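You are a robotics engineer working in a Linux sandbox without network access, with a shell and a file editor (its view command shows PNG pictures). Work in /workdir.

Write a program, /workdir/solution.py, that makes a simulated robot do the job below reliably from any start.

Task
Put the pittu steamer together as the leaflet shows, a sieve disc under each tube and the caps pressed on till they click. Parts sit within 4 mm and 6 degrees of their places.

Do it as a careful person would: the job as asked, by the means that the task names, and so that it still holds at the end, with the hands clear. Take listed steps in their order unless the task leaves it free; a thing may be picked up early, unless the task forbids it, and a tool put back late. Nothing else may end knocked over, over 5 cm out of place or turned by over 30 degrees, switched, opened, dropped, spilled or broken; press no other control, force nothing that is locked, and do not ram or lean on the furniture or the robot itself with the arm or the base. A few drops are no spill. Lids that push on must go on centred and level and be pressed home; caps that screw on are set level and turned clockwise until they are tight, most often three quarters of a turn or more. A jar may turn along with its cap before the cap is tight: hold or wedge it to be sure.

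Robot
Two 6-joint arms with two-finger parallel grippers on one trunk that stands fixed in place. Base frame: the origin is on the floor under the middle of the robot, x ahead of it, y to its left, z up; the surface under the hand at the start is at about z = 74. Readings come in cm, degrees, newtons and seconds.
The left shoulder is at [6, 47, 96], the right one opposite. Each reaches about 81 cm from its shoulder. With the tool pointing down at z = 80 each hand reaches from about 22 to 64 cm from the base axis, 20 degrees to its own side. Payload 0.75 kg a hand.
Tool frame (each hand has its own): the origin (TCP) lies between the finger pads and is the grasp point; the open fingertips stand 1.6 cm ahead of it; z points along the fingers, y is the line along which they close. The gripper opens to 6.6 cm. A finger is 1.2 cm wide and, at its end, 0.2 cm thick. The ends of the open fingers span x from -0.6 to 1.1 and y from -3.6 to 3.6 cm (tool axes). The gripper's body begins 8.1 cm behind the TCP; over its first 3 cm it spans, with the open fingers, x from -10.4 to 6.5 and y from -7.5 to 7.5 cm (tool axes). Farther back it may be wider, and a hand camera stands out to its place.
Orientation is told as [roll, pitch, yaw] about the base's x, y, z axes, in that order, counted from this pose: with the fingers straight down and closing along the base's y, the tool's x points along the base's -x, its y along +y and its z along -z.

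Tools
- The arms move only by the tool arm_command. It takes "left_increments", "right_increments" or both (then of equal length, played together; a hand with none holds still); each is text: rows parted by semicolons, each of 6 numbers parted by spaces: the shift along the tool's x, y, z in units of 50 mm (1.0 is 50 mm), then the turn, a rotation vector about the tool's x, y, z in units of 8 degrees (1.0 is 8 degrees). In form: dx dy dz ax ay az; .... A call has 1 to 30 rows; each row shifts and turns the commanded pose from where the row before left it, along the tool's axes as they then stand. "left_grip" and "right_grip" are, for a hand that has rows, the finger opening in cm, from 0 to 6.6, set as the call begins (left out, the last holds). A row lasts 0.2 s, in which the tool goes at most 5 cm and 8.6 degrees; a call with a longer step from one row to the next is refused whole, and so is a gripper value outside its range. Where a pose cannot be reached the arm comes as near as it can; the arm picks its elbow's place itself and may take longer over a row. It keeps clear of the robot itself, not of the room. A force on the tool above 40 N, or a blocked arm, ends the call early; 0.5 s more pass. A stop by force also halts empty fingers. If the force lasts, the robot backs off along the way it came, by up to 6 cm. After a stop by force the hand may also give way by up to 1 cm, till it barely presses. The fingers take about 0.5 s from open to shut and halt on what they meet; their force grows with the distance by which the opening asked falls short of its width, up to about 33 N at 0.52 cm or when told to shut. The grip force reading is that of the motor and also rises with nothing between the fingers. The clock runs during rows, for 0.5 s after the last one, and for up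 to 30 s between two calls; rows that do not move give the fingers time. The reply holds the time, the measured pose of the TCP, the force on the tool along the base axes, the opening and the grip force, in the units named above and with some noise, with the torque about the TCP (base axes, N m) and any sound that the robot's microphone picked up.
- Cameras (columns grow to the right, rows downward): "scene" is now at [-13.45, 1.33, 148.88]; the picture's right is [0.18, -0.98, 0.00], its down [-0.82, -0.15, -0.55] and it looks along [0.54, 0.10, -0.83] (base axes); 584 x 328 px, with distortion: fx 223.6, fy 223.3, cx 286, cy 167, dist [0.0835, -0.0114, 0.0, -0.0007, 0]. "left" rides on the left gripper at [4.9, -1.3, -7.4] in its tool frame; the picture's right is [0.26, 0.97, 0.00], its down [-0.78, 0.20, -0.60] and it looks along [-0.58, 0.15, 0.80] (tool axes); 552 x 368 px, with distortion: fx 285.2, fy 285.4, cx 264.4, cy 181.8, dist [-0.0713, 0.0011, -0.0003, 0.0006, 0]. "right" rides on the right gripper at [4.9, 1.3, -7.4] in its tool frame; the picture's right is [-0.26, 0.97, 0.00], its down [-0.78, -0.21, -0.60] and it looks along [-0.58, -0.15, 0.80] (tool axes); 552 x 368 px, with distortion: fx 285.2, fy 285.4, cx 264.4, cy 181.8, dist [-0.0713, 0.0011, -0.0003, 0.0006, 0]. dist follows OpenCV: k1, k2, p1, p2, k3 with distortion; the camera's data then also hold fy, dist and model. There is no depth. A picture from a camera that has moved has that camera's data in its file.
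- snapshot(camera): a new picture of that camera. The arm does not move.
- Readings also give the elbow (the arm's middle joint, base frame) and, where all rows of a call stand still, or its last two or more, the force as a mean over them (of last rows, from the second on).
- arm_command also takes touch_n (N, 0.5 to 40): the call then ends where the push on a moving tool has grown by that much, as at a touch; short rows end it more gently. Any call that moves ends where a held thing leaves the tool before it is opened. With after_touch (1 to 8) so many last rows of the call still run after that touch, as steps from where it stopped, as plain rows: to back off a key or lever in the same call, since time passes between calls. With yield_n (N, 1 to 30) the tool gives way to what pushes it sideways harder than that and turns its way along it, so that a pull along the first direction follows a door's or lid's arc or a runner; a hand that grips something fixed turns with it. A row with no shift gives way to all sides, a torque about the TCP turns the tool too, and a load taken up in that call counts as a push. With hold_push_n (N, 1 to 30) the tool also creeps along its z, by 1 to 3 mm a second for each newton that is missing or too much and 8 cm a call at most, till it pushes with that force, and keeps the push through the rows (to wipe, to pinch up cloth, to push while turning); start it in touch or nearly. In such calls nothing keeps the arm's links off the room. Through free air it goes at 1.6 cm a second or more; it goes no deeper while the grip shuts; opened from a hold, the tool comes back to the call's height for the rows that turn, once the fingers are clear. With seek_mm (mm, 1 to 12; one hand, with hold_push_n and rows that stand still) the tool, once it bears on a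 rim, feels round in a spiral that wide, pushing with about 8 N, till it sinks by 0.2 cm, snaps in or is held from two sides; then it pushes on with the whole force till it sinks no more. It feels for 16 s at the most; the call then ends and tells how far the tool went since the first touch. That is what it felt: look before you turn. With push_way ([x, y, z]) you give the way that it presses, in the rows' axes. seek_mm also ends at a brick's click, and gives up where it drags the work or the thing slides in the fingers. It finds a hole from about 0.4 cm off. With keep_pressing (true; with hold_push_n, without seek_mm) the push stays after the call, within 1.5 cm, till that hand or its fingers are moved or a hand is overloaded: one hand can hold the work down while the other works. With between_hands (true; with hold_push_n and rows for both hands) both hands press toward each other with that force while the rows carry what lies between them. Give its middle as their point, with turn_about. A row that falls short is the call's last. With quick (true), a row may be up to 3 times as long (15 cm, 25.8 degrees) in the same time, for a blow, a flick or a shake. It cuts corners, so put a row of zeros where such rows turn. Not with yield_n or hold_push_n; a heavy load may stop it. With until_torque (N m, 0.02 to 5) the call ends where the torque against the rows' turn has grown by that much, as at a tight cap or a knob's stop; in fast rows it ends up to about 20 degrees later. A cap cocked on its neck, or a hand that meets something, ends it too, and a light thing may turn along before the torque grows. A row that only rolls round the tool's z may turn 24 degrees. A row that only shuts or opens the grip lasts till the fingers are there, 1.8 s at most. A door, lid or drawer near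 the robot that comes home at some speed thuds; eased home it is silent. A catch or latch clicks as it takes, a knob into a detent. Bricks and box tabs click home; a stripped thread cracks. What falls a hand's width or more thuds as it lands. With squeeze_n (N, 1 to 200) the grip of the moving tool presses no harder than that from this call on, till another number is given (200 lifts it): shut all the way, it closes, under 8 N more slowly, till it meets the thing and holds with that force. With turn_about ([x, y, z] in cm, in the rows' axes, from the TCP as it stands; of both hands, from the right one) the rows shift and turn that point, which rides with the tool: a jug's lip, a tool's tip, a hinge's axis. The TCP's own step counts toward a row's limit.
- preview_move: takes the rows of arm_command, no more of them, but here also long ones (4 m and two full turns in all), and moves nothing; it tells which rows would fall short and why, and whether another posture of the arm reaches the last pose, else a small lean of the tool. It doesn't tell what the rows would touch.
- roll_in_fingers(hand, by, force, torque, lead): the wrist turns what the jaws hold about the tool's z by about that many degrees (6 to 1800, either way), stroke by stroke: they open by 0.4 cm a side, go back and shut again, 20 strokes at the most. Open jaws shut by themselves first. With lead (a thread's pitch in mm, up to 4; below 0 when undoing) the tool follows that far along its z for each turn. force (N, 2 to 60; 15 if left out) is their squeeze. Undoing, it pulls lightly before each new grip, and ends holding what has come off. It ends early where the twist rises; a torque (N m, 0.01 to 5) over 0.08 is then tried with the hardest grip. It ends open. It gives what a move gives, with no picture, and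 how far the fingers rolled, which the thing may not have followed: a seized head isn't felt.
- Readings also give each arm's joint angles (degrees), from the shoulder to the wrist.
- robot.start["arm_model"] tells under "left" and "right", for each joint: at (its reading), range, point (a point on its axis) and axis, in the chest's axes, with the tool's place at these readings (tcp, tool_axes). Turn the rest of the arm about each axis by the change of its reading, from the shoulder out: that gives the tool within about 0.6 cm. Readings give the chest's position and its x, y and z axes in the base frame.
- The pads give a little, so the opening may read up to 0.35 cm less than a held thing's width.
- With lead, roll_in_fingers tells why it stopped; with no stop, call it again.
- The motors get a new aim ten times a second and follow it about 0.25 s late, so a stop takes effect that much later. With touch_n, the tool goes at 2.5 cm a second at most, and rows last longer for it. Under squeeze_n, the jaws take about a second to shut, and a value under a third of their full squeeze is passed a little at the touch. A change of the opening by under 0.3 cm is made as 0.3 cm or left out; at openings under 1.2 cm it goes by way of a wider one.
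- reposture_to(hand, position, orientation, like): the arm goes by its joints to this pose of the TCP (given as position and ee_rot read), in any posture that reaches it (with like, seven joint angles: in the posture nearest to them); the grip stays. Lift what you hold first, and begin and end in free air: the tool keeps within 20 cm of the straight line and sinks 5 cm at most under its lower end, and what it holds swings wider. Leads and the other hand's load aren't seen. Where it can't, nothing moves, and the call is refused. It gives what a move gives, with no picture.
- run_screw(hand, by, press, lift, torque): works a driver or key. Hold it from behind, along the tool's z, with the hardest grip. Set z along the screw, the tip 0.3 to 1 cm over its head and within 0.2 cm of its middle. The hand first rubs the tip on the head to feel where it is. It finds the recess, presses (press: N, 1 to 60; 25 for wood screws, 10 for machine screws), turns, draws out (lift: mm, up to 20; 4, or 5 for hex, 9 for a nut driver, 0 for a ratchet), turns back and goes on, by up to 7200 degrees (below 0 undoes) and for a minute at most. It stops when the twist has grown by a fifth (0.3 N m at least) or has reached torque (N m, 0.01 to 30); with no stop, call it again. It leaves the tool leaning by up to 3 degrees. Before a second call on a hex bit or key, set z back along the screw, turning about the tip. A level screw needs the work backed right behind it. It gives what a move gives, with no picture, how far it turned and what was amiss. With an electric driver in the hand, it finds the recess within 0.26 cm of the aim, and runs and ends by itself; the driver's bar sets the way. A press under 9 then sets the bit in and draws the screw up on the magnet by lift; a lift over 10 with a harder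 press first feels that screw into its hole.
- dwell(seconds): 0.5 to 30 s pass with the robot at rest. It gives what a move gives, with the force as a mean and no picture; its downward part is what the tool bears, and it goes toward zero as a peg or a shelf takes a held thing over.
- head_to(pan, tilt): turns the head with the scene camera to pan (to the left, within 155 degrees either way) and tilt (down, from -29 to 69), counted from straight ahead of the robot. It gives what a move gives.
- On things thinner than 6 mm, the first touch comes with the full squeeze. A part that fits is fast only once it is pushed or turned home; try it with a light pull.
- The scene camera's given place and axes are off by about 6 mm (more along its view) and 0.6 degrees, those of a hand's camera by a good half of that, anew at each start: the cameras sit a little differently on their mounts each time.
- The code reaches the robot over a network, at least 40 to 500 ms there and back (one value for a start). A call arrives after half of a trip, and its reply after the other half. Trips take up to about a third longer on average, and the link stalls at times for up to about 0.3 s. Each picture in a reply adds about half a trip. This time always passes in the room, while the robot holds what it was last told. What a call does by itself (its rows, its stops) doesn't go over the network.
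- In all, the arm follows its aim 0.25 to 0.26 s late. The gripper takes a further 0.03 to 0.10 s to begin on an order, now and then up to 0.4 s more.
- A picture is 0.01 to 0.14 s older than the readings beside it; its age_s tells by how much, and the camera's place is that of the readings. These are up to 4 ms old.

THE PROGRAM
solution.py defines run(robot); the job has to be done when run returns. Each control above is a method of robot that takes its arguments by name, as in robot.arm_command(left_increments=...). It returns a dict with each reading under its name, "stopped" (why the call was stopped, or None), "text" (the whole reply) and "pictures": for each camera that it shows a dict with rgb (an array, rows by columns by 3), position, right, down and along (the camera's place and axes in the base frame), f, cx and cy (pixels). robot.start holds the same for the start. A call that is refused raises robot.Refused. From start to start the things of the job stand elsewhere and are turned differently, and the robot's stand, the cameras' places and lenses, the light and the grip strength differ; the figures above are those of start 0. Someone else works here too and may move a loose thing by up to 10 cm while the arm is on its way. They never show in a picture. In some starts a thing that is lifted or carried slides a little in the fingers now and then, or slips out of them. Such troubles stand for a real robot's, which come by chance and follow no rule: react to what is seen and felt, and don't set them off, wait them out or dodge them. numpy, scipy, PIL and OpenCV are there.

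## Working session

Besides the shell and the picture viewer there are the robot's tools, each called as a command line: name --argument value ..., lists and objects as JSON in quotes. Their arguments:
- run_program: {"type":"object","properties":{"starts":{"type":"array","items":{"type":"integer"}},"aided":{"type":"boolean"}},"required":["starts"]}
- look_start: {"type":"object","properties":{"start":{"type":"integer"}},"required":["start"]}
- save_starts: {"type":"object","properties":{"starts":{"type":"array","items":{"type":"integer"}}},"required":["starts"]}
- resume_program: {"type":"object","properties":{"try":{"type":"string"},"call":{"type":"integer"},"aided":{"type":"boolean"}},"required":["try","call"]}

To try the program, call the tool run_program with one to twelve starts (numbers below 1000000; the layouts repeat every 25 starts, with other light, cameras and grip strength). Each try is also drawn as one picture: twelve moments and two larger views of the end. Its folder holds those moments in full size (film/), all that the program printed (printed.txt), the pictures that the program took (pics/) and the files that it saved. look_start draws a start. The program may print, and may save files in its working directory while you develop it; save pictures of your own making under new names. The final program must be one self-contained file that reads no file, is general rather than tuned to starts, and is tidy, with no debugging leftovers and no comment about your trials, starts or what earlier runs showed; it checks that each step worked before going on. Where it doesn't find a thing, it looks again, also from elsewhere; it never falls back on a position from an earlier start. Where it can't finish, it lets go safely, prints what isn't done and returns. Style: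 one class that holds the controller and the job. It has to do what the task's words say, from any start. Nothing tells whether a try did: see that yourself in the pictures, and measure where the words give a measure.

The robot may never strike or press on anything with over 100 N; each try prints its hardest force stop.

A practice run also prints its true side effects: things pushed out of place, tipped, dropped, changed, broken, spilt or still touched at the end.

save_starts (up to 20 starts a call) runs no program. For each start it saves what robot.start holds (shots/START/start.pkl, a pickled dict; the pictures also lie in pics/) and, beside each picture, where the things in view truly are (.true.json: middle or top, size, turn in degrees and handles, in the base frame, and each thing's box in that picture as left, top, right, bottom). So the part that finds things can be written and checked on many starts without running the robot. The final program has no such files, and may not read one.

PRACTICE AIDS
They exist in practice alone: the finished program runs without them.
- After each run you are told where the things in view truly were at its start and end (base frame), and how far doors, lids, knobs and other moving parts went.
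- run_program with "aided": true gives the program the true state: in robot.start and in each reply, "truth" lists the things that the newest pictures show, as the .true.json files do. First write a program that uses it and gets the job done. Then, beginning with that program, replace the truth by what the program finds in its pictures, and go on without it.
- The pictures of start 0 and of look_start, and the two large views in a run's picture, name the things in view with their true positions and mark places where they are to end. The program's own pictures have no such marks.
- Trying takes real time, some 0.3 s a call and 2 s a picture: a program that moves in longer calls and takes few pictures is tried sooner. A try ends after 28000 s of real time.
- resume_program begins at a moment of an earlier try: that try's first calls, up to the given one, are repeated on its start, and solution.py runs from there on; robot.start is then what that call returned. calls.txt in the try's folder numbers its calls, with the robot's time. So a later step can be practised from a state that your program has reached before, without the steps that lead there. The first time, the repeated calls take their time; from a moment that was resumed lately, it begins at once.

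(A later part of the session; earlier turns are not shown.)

```bash
cd /workdir; cat > mont.py <<'E'
import sys,cv2,numpy as np
def mont(ims,out,cols=2,s=1.7,names=None):
    o=[]
    for k,i in enumerate(ims):
        i=cv2.resize(np.ascontiguousarray(i),(int(552*s),int(368*s)),interpolation=cv2.INTER_CUBIC)
        if names: cv2.putText(i,str(names[k]),(5,20),0,.7,(0,255,0),2)
        o.append(i)
    while len(o)%cols:o.append(np.zeros_like(o[0]))
    cv2.imwrite(out,np.vstack([np.hstack(o[r:r+cols]) for r in range(0,len(o),cols)]))
if __name__=='__main__':
    d,out,cols,s=sys.argv[1:5]
    ims=[cv2.imread(f'{d}/{n}.png') for n in sys.argv[5:]]
    ims=[i[::-1,::-1] if i.shape[0]==368 else i for i in ims]
    mont(ims,f'/workdir/tmp/{out}.png',int(cols),float(s),sys.argv[5:])
E
grep unreach runs/005_start0/printed.txt; python3 mont.py runs/005_start0 v 2 1.7 l1 l2 l3 p0;  python3 mont.py runs/005_start0 v2 2 1.7 cap1 cap3 tube1 tube2; python3 mont.py runs/005_start0 v3 2 1.7 lid2 val1 val2 pot2
```

```text
(no output)
```

View /workdir/tmp/v.png

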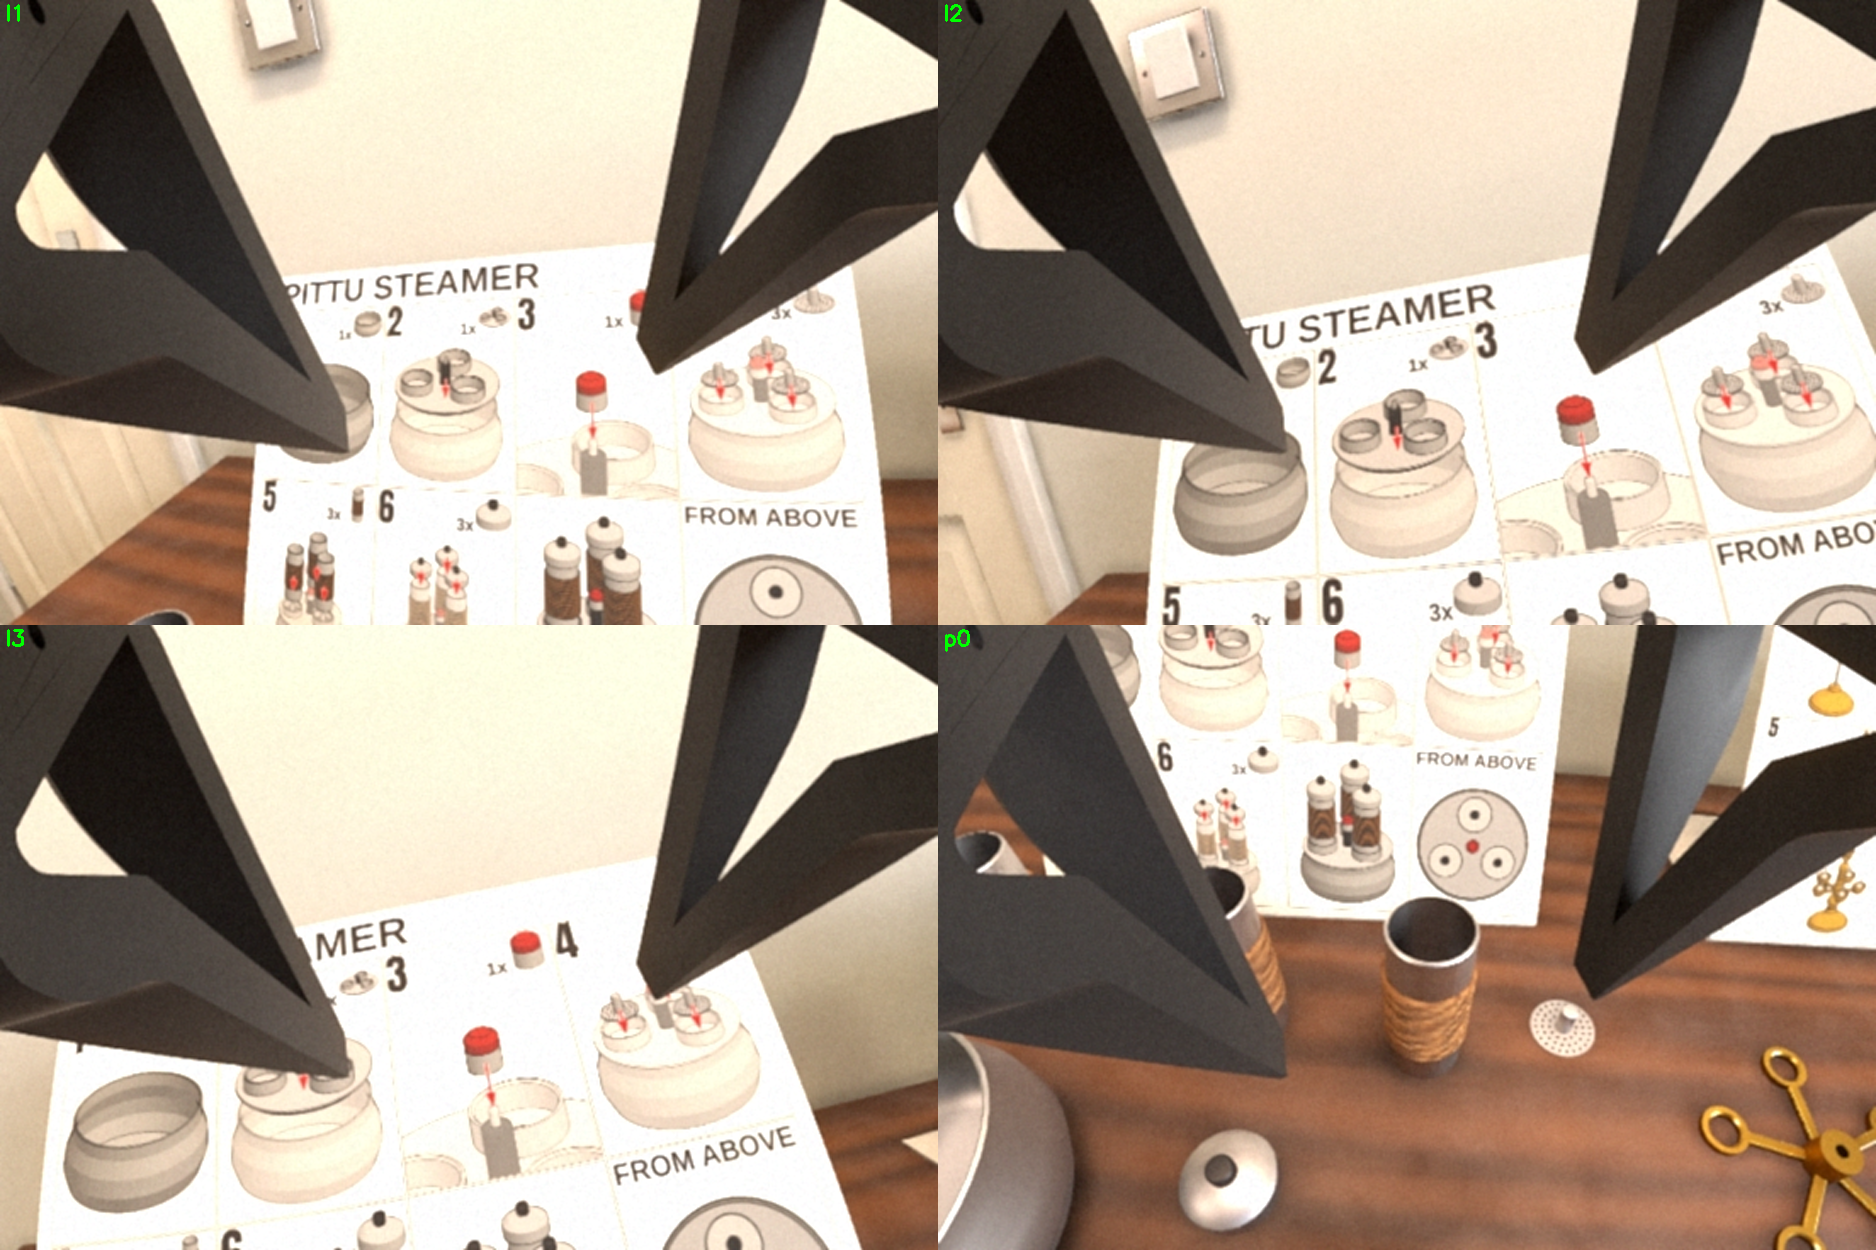

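View /workdir/tmp/v2.png

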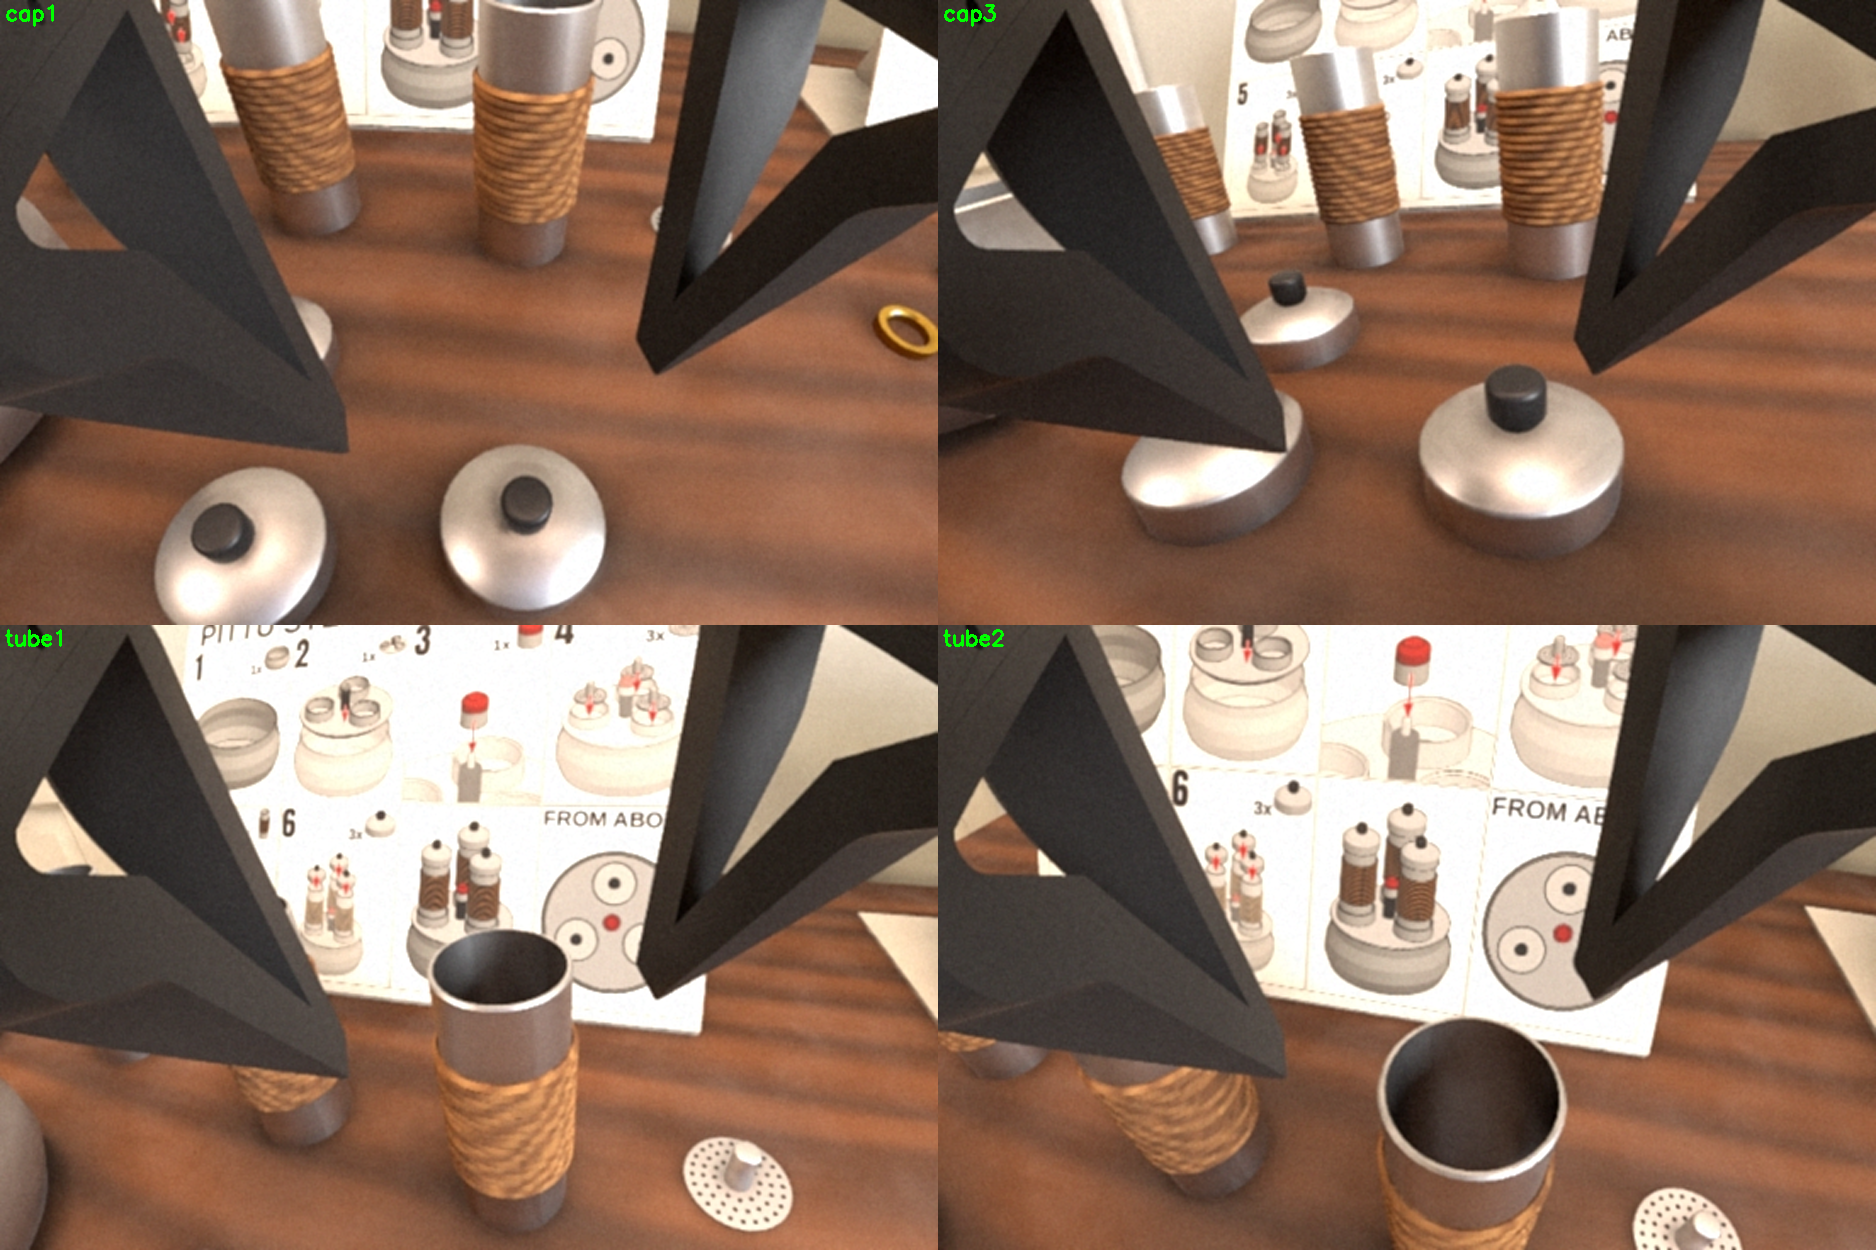

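View /workdir/tmp/v3.png

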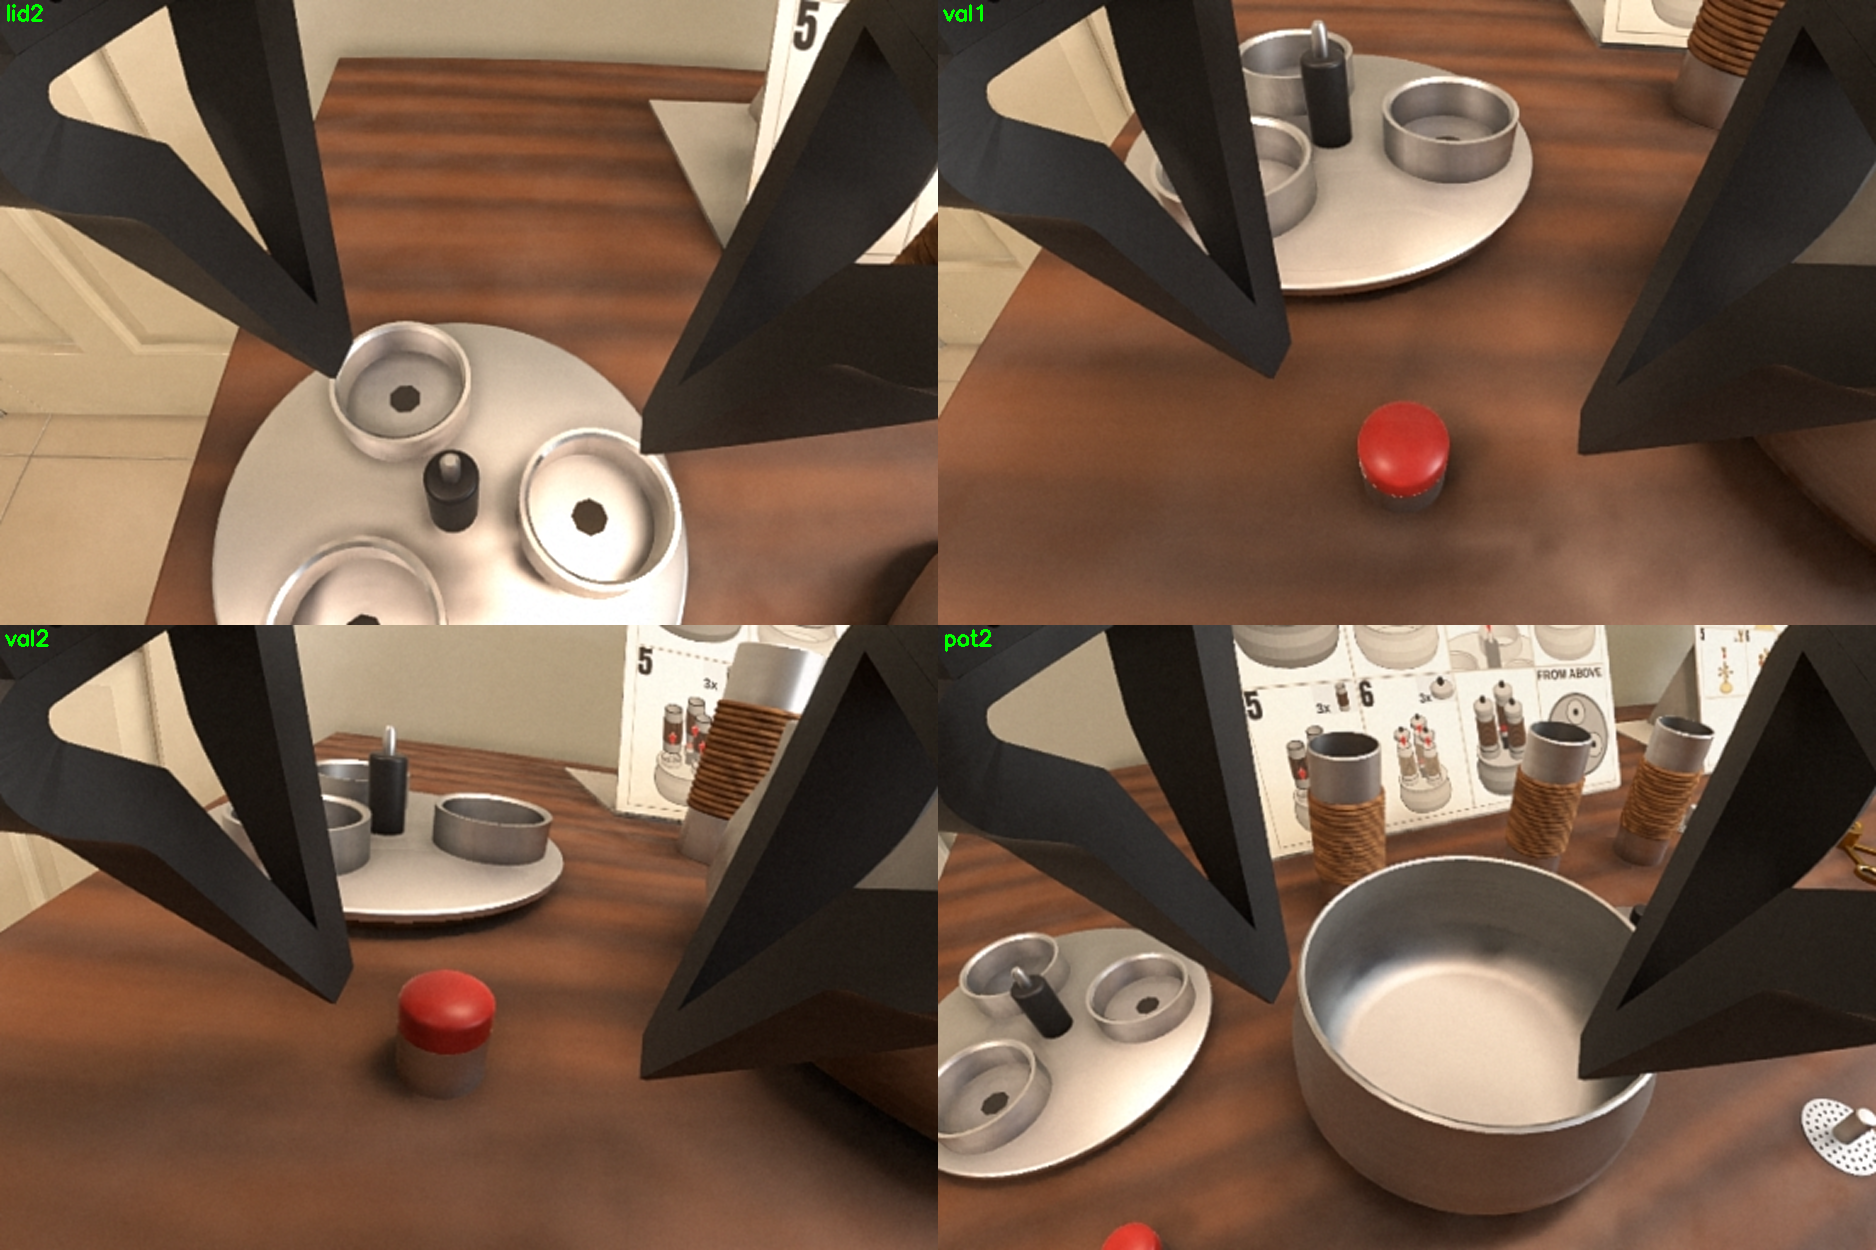

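```bash
cd /workdir; python3 mont.py runs/005_start0 v 2 1.7 hand1 hand2 hand3 sc;  python3 mont.py runs/005_start0 v2 2 1.7 x1 disc0 disc1 disc3
```

```text
(no output)
```

View /workdir/tmp/v.png

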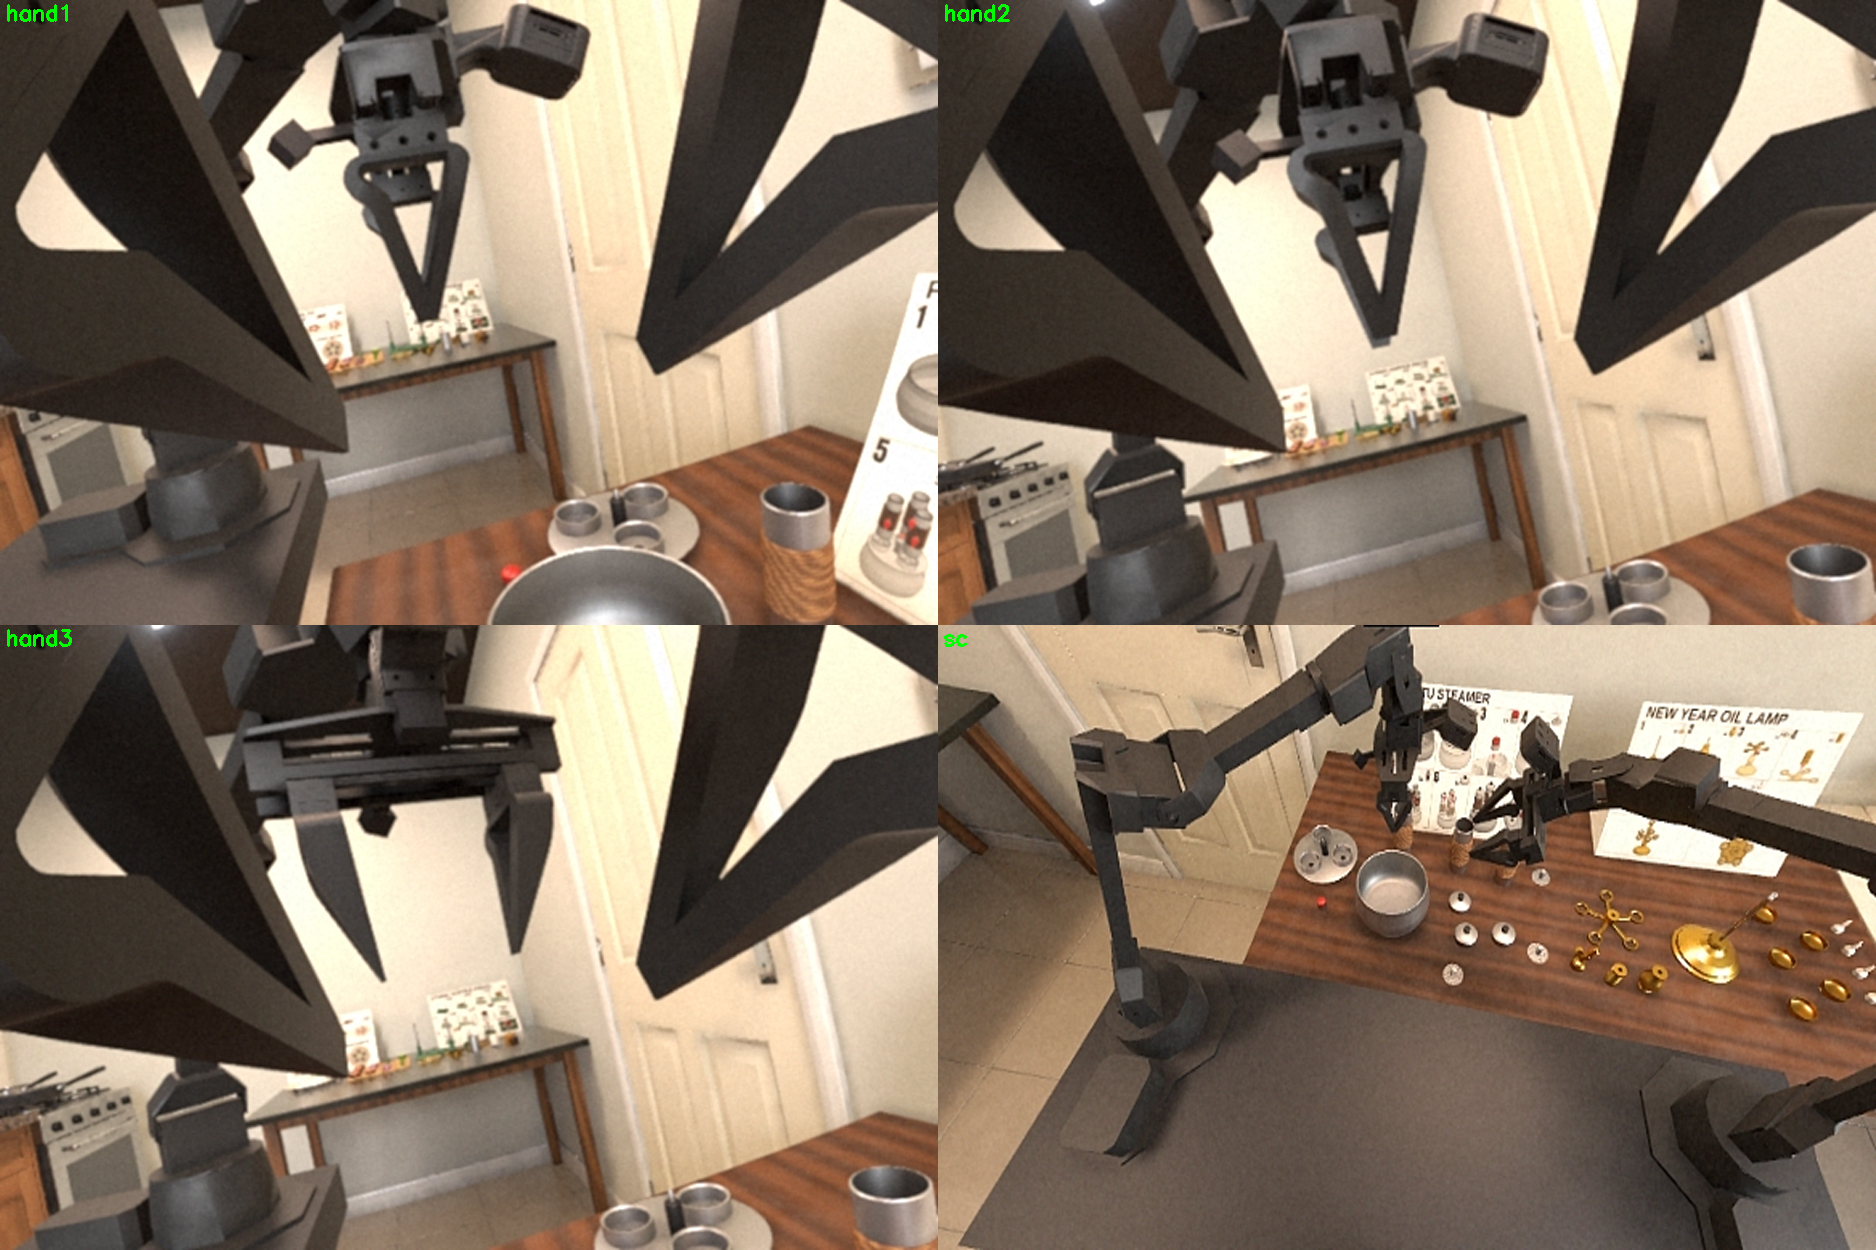

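View /workdir/tmp/v2.png

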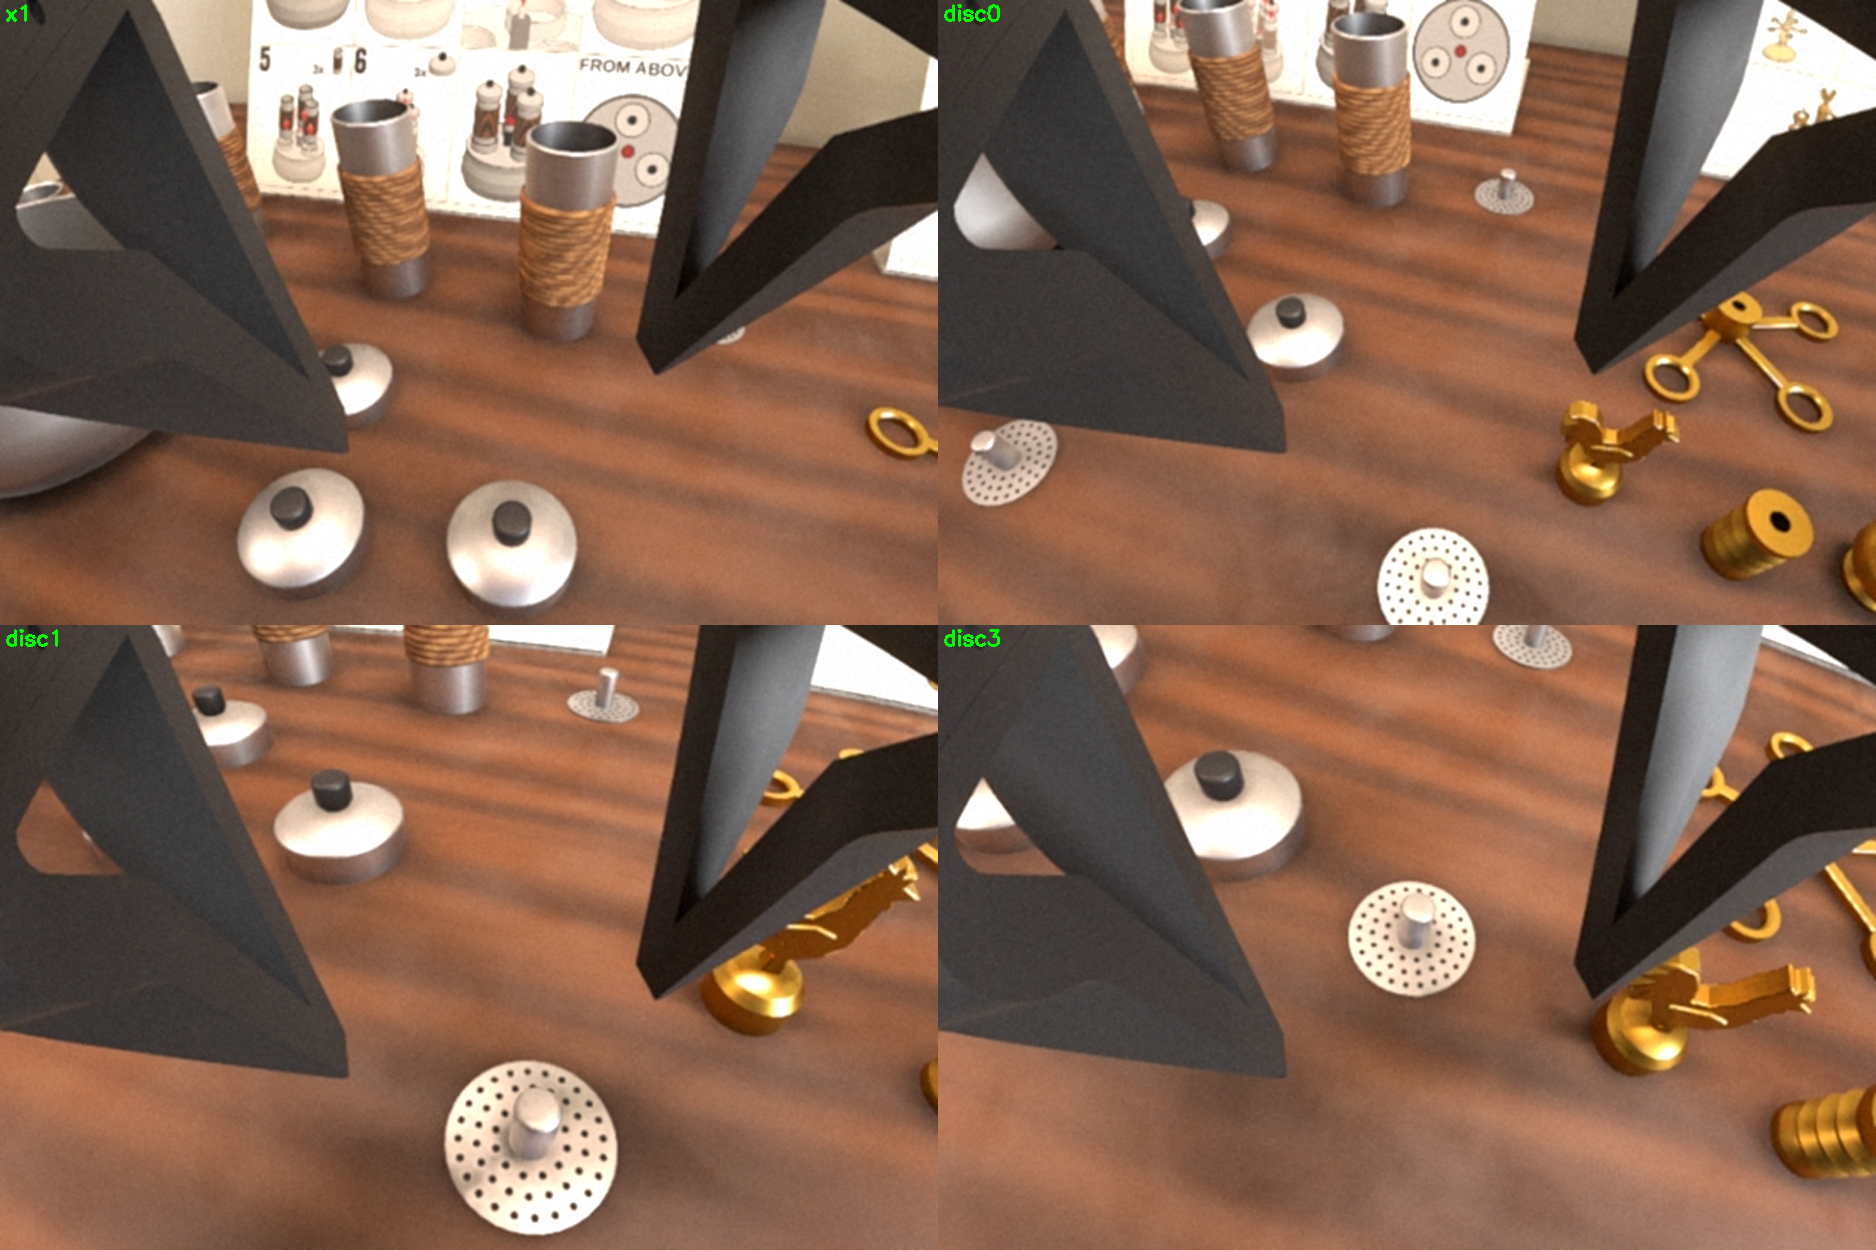

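```bash
cd /workdir; cat > vis0.py <<'E'
import numpy as np, cv2, pickle
from scipy.spatial.transform import Rotation as Rot
from scipy.ndimage import map_coordinates
class Cam:
    def __init__(s,p):
        s.p=np.array(p['position'],float); M=np.array([p['right'],p['down'],p['along']],float).T
        u,_,v=np.linalg.svd(M); s.R=u@v
        s.f=np.array([p['f'],p['fy']]); s.c=np.array([p['cx'],p['cy']]); s.d=np.array(p['dist'],float); s.rgb=p['rgb']
    def proj(s,X,d=None):
        p,R=s.p,s.R
        if d is not None: p=p+d[:3]; R=Rot.from_rotvec(np.radians(d[3:6])).as_matrix()@R
        Y=(X-p)@R; z=np.maximum(Y[...,2],.5); x=Y[...,0]/z;y=Y[...,1]/z; r=np.minimum(x*x+y*y,3)
        k=1+s.d[0]*r+s.d[1]*r*r
        return np.stack([x*k+2*s.d[2]*x*y+s.d[3]*(r+2*x*x),y*k+s.d[2]*(r+2*y*y)+2*s.d[3]*x*y],-1)*s.f+s.c
D=dict(dR=2.35,dT=.15,dr=.5,dH=2.4, cR=2.85,cS=1.5,cr=.7,cK=2.3,cH=3.4, tR=2.4,tr=2.2,tH=12.5,tW=2.65,t0=2.8,t1=9.7,
 vR=1.1,v0=1.4,v1=2.2, lR=8.8,lZ=1.0,lD=5.3,sR=2.8,sr=2.55,sZ=2.9,hr=.6,hZ=1.0,pr=.8,pZ=4.7,nr=.28,nZ=6.,oR=8.5,orr=8.3,oZ=8.8,lA=0.)
def feats(name,D):
    g=type('o',(),D)
    if name=='sieve disc': return [('c',0,0,g.dT,g.dR,'all'),('w',0,0,g.dT+.3,g.dH-.3,g.dr),('c',0,0,g.dH,g.dr,'far')]
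    if name=='tube cap': return [('c',0,0,g.cS,g.cR,'all'),('c',0,0,g.cK,g.cr,'near'),('c',0,0,g.cH,g.cr,'far'),('w',0,0,g.cK,g.cH-.2,g.cr),('c',0,0,0,g.cR,'near')]
    if name=='pittu tube': return [('c',0,0,g.tH,g.tR,'all'),('c',0,0,g.tH,g.tr,'all'),('w',0,0,g.t1+.3,g.tH,g.tR),('w',0,0,g.t0,g.t1,g.tW),('c',0,0,g.t1,g.tR,'near'),('c',0,0,g.t0,g.tW,'near'),('c',0,0,0,g.tR,'near')]
    if name=='valve weight': return [('c',0,0,g.v0,g.vR,'near'),('c',0,0,g.v1,g.vR,'far'),('w',0,0,g.v0,g.v1,g.vR)]
    if name=='steamer pot': return [('c',0,0,g.oZ,g.oR,'all'),('c',0,0,g.oZ,g.orr,'all')]
    if name=='steamer lid':
        o=[('c',0,0,g.lZ,g.lR,'all'),('c',0,0,g.lZ,g.pr,'near'),('c',0,0,g.pZ,g.pr,'far'),('w',0,0,g.lZ,g.pZ-.2,g.pr),('w',0,0,g.pZ,g.nZ-.2,g.nr)]
        for k in range(3):
            a=np.radians(g.lA+120*k);x,y=g.lD*np.cos(a),g.lD*np.sin(a)
            o+=[('c',x,y,g.sZ,g.sR,'all'),('c',x,y,g.sZ,g.sr,'all'),('c',x,y,g.hZ,g.hr,'all')]
        return o
    return []
def pts(th,D,eye,n=40):
    c=np.array([th['centre'][0],th['centre'][1],th['foot_top_z'][0]]); a=np.radians(th['yaw']); out=[]
    for f in feats(th['name'],D):
        o=c+[f[1]*np.cos(a)-f[2]*np.sin(a),f[1]*np.sin(a)+f[2]*np.cos(a),0]
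        e=eye-o; b=np.arctan2(e[1],e[0]); r=f[4] if f[0]=='c' else f[5]
        w=np.arccos(min(1,r/np.hypot(e[0],e[1])))
        if f[0]=='c':
            t={'all':np.linspace(0,2*np.pi,n),'near':np.linspace(-w,w,n//2),'far':np.linspace(w,2*np.pi-w,n//2)}[f[5]]+b
            out.append(o+np.c_[r*np.cos(t),r*np.sin(t),np.full(len(t),f[3])])
        else:
            for t in (b-w,b+w): out.append(o+np.c_[np.full(6,r*np.cos(t)),np.full(6,r*np.sin(t)),np.linspace(f[3],f[4],6)])
    return out
def overlay(cam,things,D,d=None,s=3):
    im=cv2.resize(np.ascontiguousarray(cam.rgb[...,::-1]),None,fx=s,fy=s,interpolation=cv2.INTER_CUBIC)
    for th in things:
        for P in pts(th,D,cam.p+(0 if d is None else d[:3])):
            if ((P-cam.p)@cam.R[:,2]).min()<3: continue
            u=cam.proj(P,d)
            cv2.polylines(im,[np.int32(((u+.5)*s-.5)*16)],False,(0,255,0),1,cv2.LINE_AA,4)
    return im
E
cat > tmp/a.py <<'E'
import sys;sys.path.insert(0,'/workdir')
from vis0 import *
from mont import mont
L={e['name']:e for e in pickle.load(open('/workdir/runs/005_start0/log.pkl','rb'))}
N=['p0','cap3','tube1','lid2','val1','pot2']
mont([overlay(Cam(L[n]['pic']),L[n]['snap']['truth'],D)[::-1,::-1] for n in N],'/workdir/tmp/v.png',2,1.6,N)
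E
python3 tmp/a.py
```

```text
(no output)
```

View /workdir/tmp/v.png

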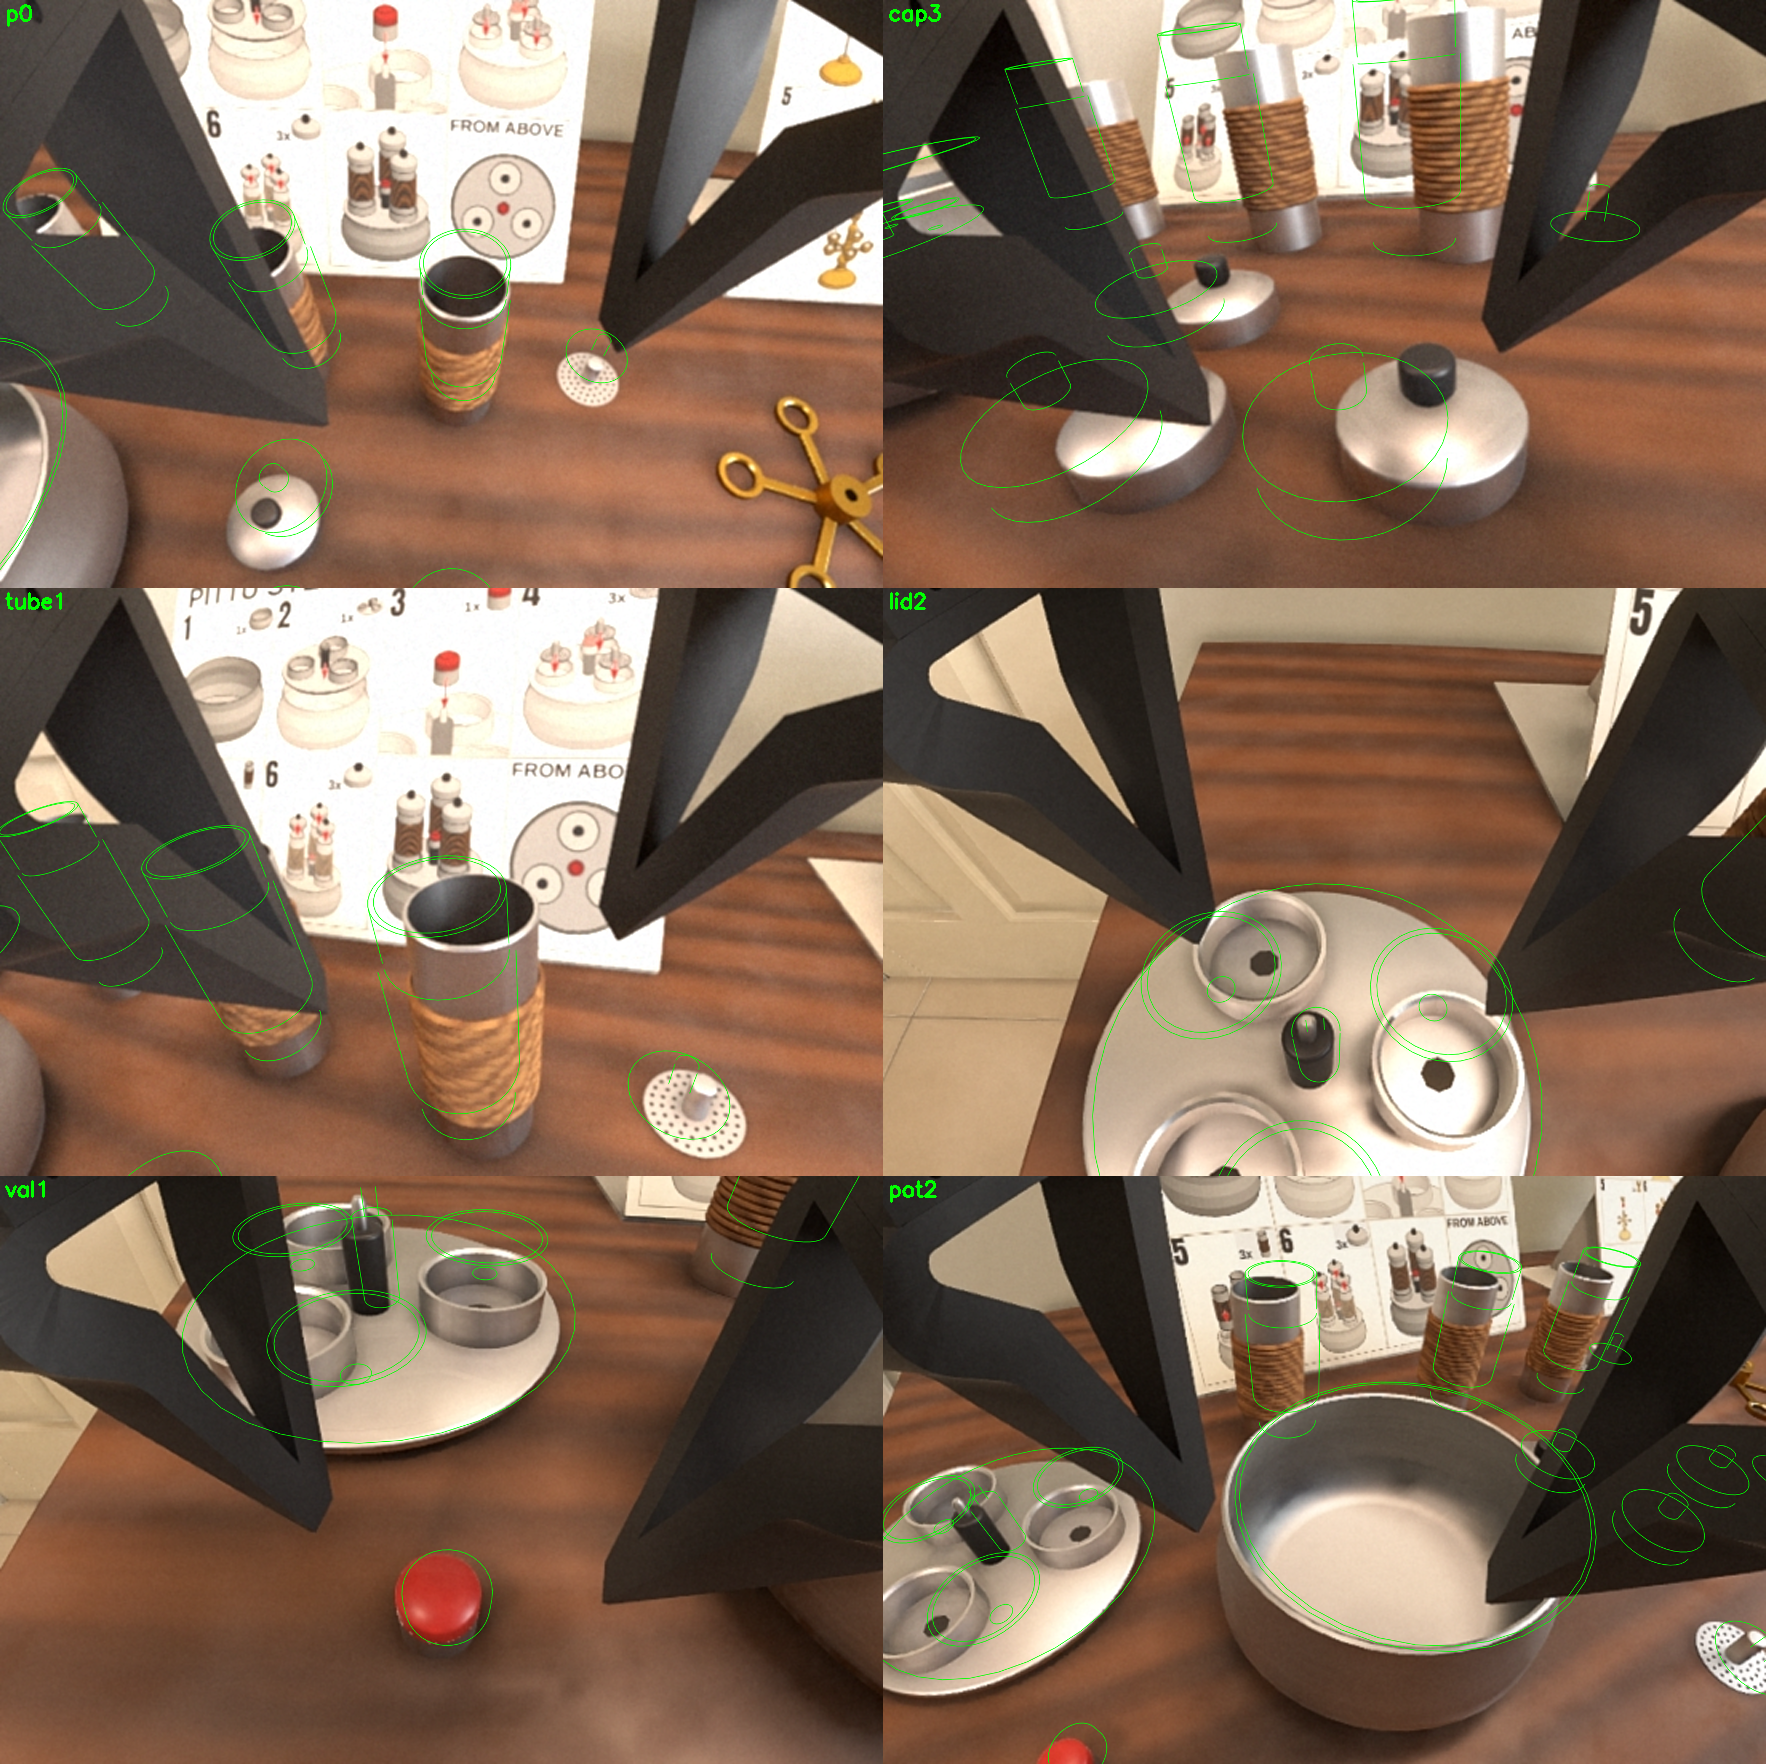

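```bash
cd /workdir; cat >> vis0.py <<'E'
R0=np.diag([-1.,1,-1])
def rpy(r,p,y): return Rot.from_euler('xyz',[r,p,y],degrees=True).as_matrix()@R0
def finger_pts(w,s):
    P=[]
    for z,x0,x1,y0,y1 in ((1.6,-.6,.6,0,.2),(-3.5,-2.2,2.4,.1,2.3),(-6.,-3.,3.2,.2,2.6)):
        P+=[(x,s*(w/2+y),z) for x in (x0,x1) for y in (y0,y1)]
    return np.array(P)
def finger_mask(cam,tp,tR,w,grow=8):
    m=np.zeros(cam.rgb.shape[:2],np.uint8)
    for s in (-1,1):
        P=finger_pts(w,s); P=np.vstack([P[:4]*(1-t)+P[4:8]*t for t in np.linspace(0,1,6)]+[P[8:]])
        u=cam.proj(P@tR.T+tp)
        cv2.fillConvexPoly(m,cv2.convexHull(np.int32(np.clip(u,-2000,2000))),1)
    return cv2.dilate(m,cv2.getStructuringElement(cv2.MORPH_ELLIPSE,(2*grow+1,)*2))
E
cat > tmp/a.py <<'E'
import sys;sys.path.insert(0,'/workdir')
from vis0 import *
from mont import mont
o=[]
for s in (0,1,2,3,4,5):
  st=pickle.load(open(f'/workdir/shots/{s}/start.pkl','rb'))
  for h in ('left','right'):
    c=Cam(st['pictures'][h]); tp=np.array(st[h+'_position']); tR=rpy(*st[h+'_ee_rot'])
    if s<3: print(h,((c.p-tp)@tR).round(3),(tR.T@c.R).T.round(4).tolist(),c.f,c.c,c.d)
    m=finger_mask(c,tp,tR,st[h+'_width'],0)
    im=c.rgb[...,::-1].copy()
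    cv2.drawContours(im,cv2.findContours(m,0,1)[0],-1,(0,255,0),1)
    o.append(im[::-1,::-1])
mont(o,'/workdir/tmp/v.png',4,.85)
E
python3 tmp/a.py
```

```text
left [ 4.835 -1.21  -7.372] [[0.2534, 0.9674, -0.0022], [-0.7768, 0.2021, -0.5964], [-0.5765, 0.1528, 0.8027]] [285.2 285.4] [264.4 181.8] [-0.0713  0.0011 -0.0003  0.0006  0.    ]
right [ 4.847  1.285 -7.477] [[-0.2573, 0.9663, -0.0023], [-0.7757, -0.2079, -0.5959], [-0.5763, -0.1515, 0.8031]] [285.2 285.4] [264.4 181.8] [-0.0713  0.0011 -0.0003  0.0006  0.    ]
left [ 4.871 -1.254 -7.373] [[0.2566, 0.9665, 0.0011], [-0.7752, 0.2065, -0.597], [-0.5772, 0.1523, 0.8022]] [285.2 285.4] [264.4 181.8] [-0.0713  0.0011 -0.0003  0.0006  0.    ]
right [ 4.867  1.302 -7.459] [[-0.2559, 0.9667, 0.0001], [-0.7757, -0.2053, -0.5967], [-0.5769, -0.1528, 0.8024]] [285.2 285.4] [264.4 181.8] [-0.0713  0.0011 -0.0003  0.0006  0.    ]
left [ 4.801 -1.242 -7.384] [[0.2556, 0.9668, 0.0014], [-0.7767, 0.2062, -0.5951], [-0.5756, 0.151, 0.8037]] [285.2 285.4] [264.4 181.8] [-0.0713  0.0011 -0.0003  0.0006  0.    ]
right [ 4.875  1.277 -7.461] [[-0.256, 0.9667, 0.0025], [-0.776, -0.204, -0.5968], [-0.5764, -0.1548, 0.8024]] [285.2 285.4] [264.4 181.8] [-0.0713  0.0011 -0.0003  0.0006  0.    ]
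```

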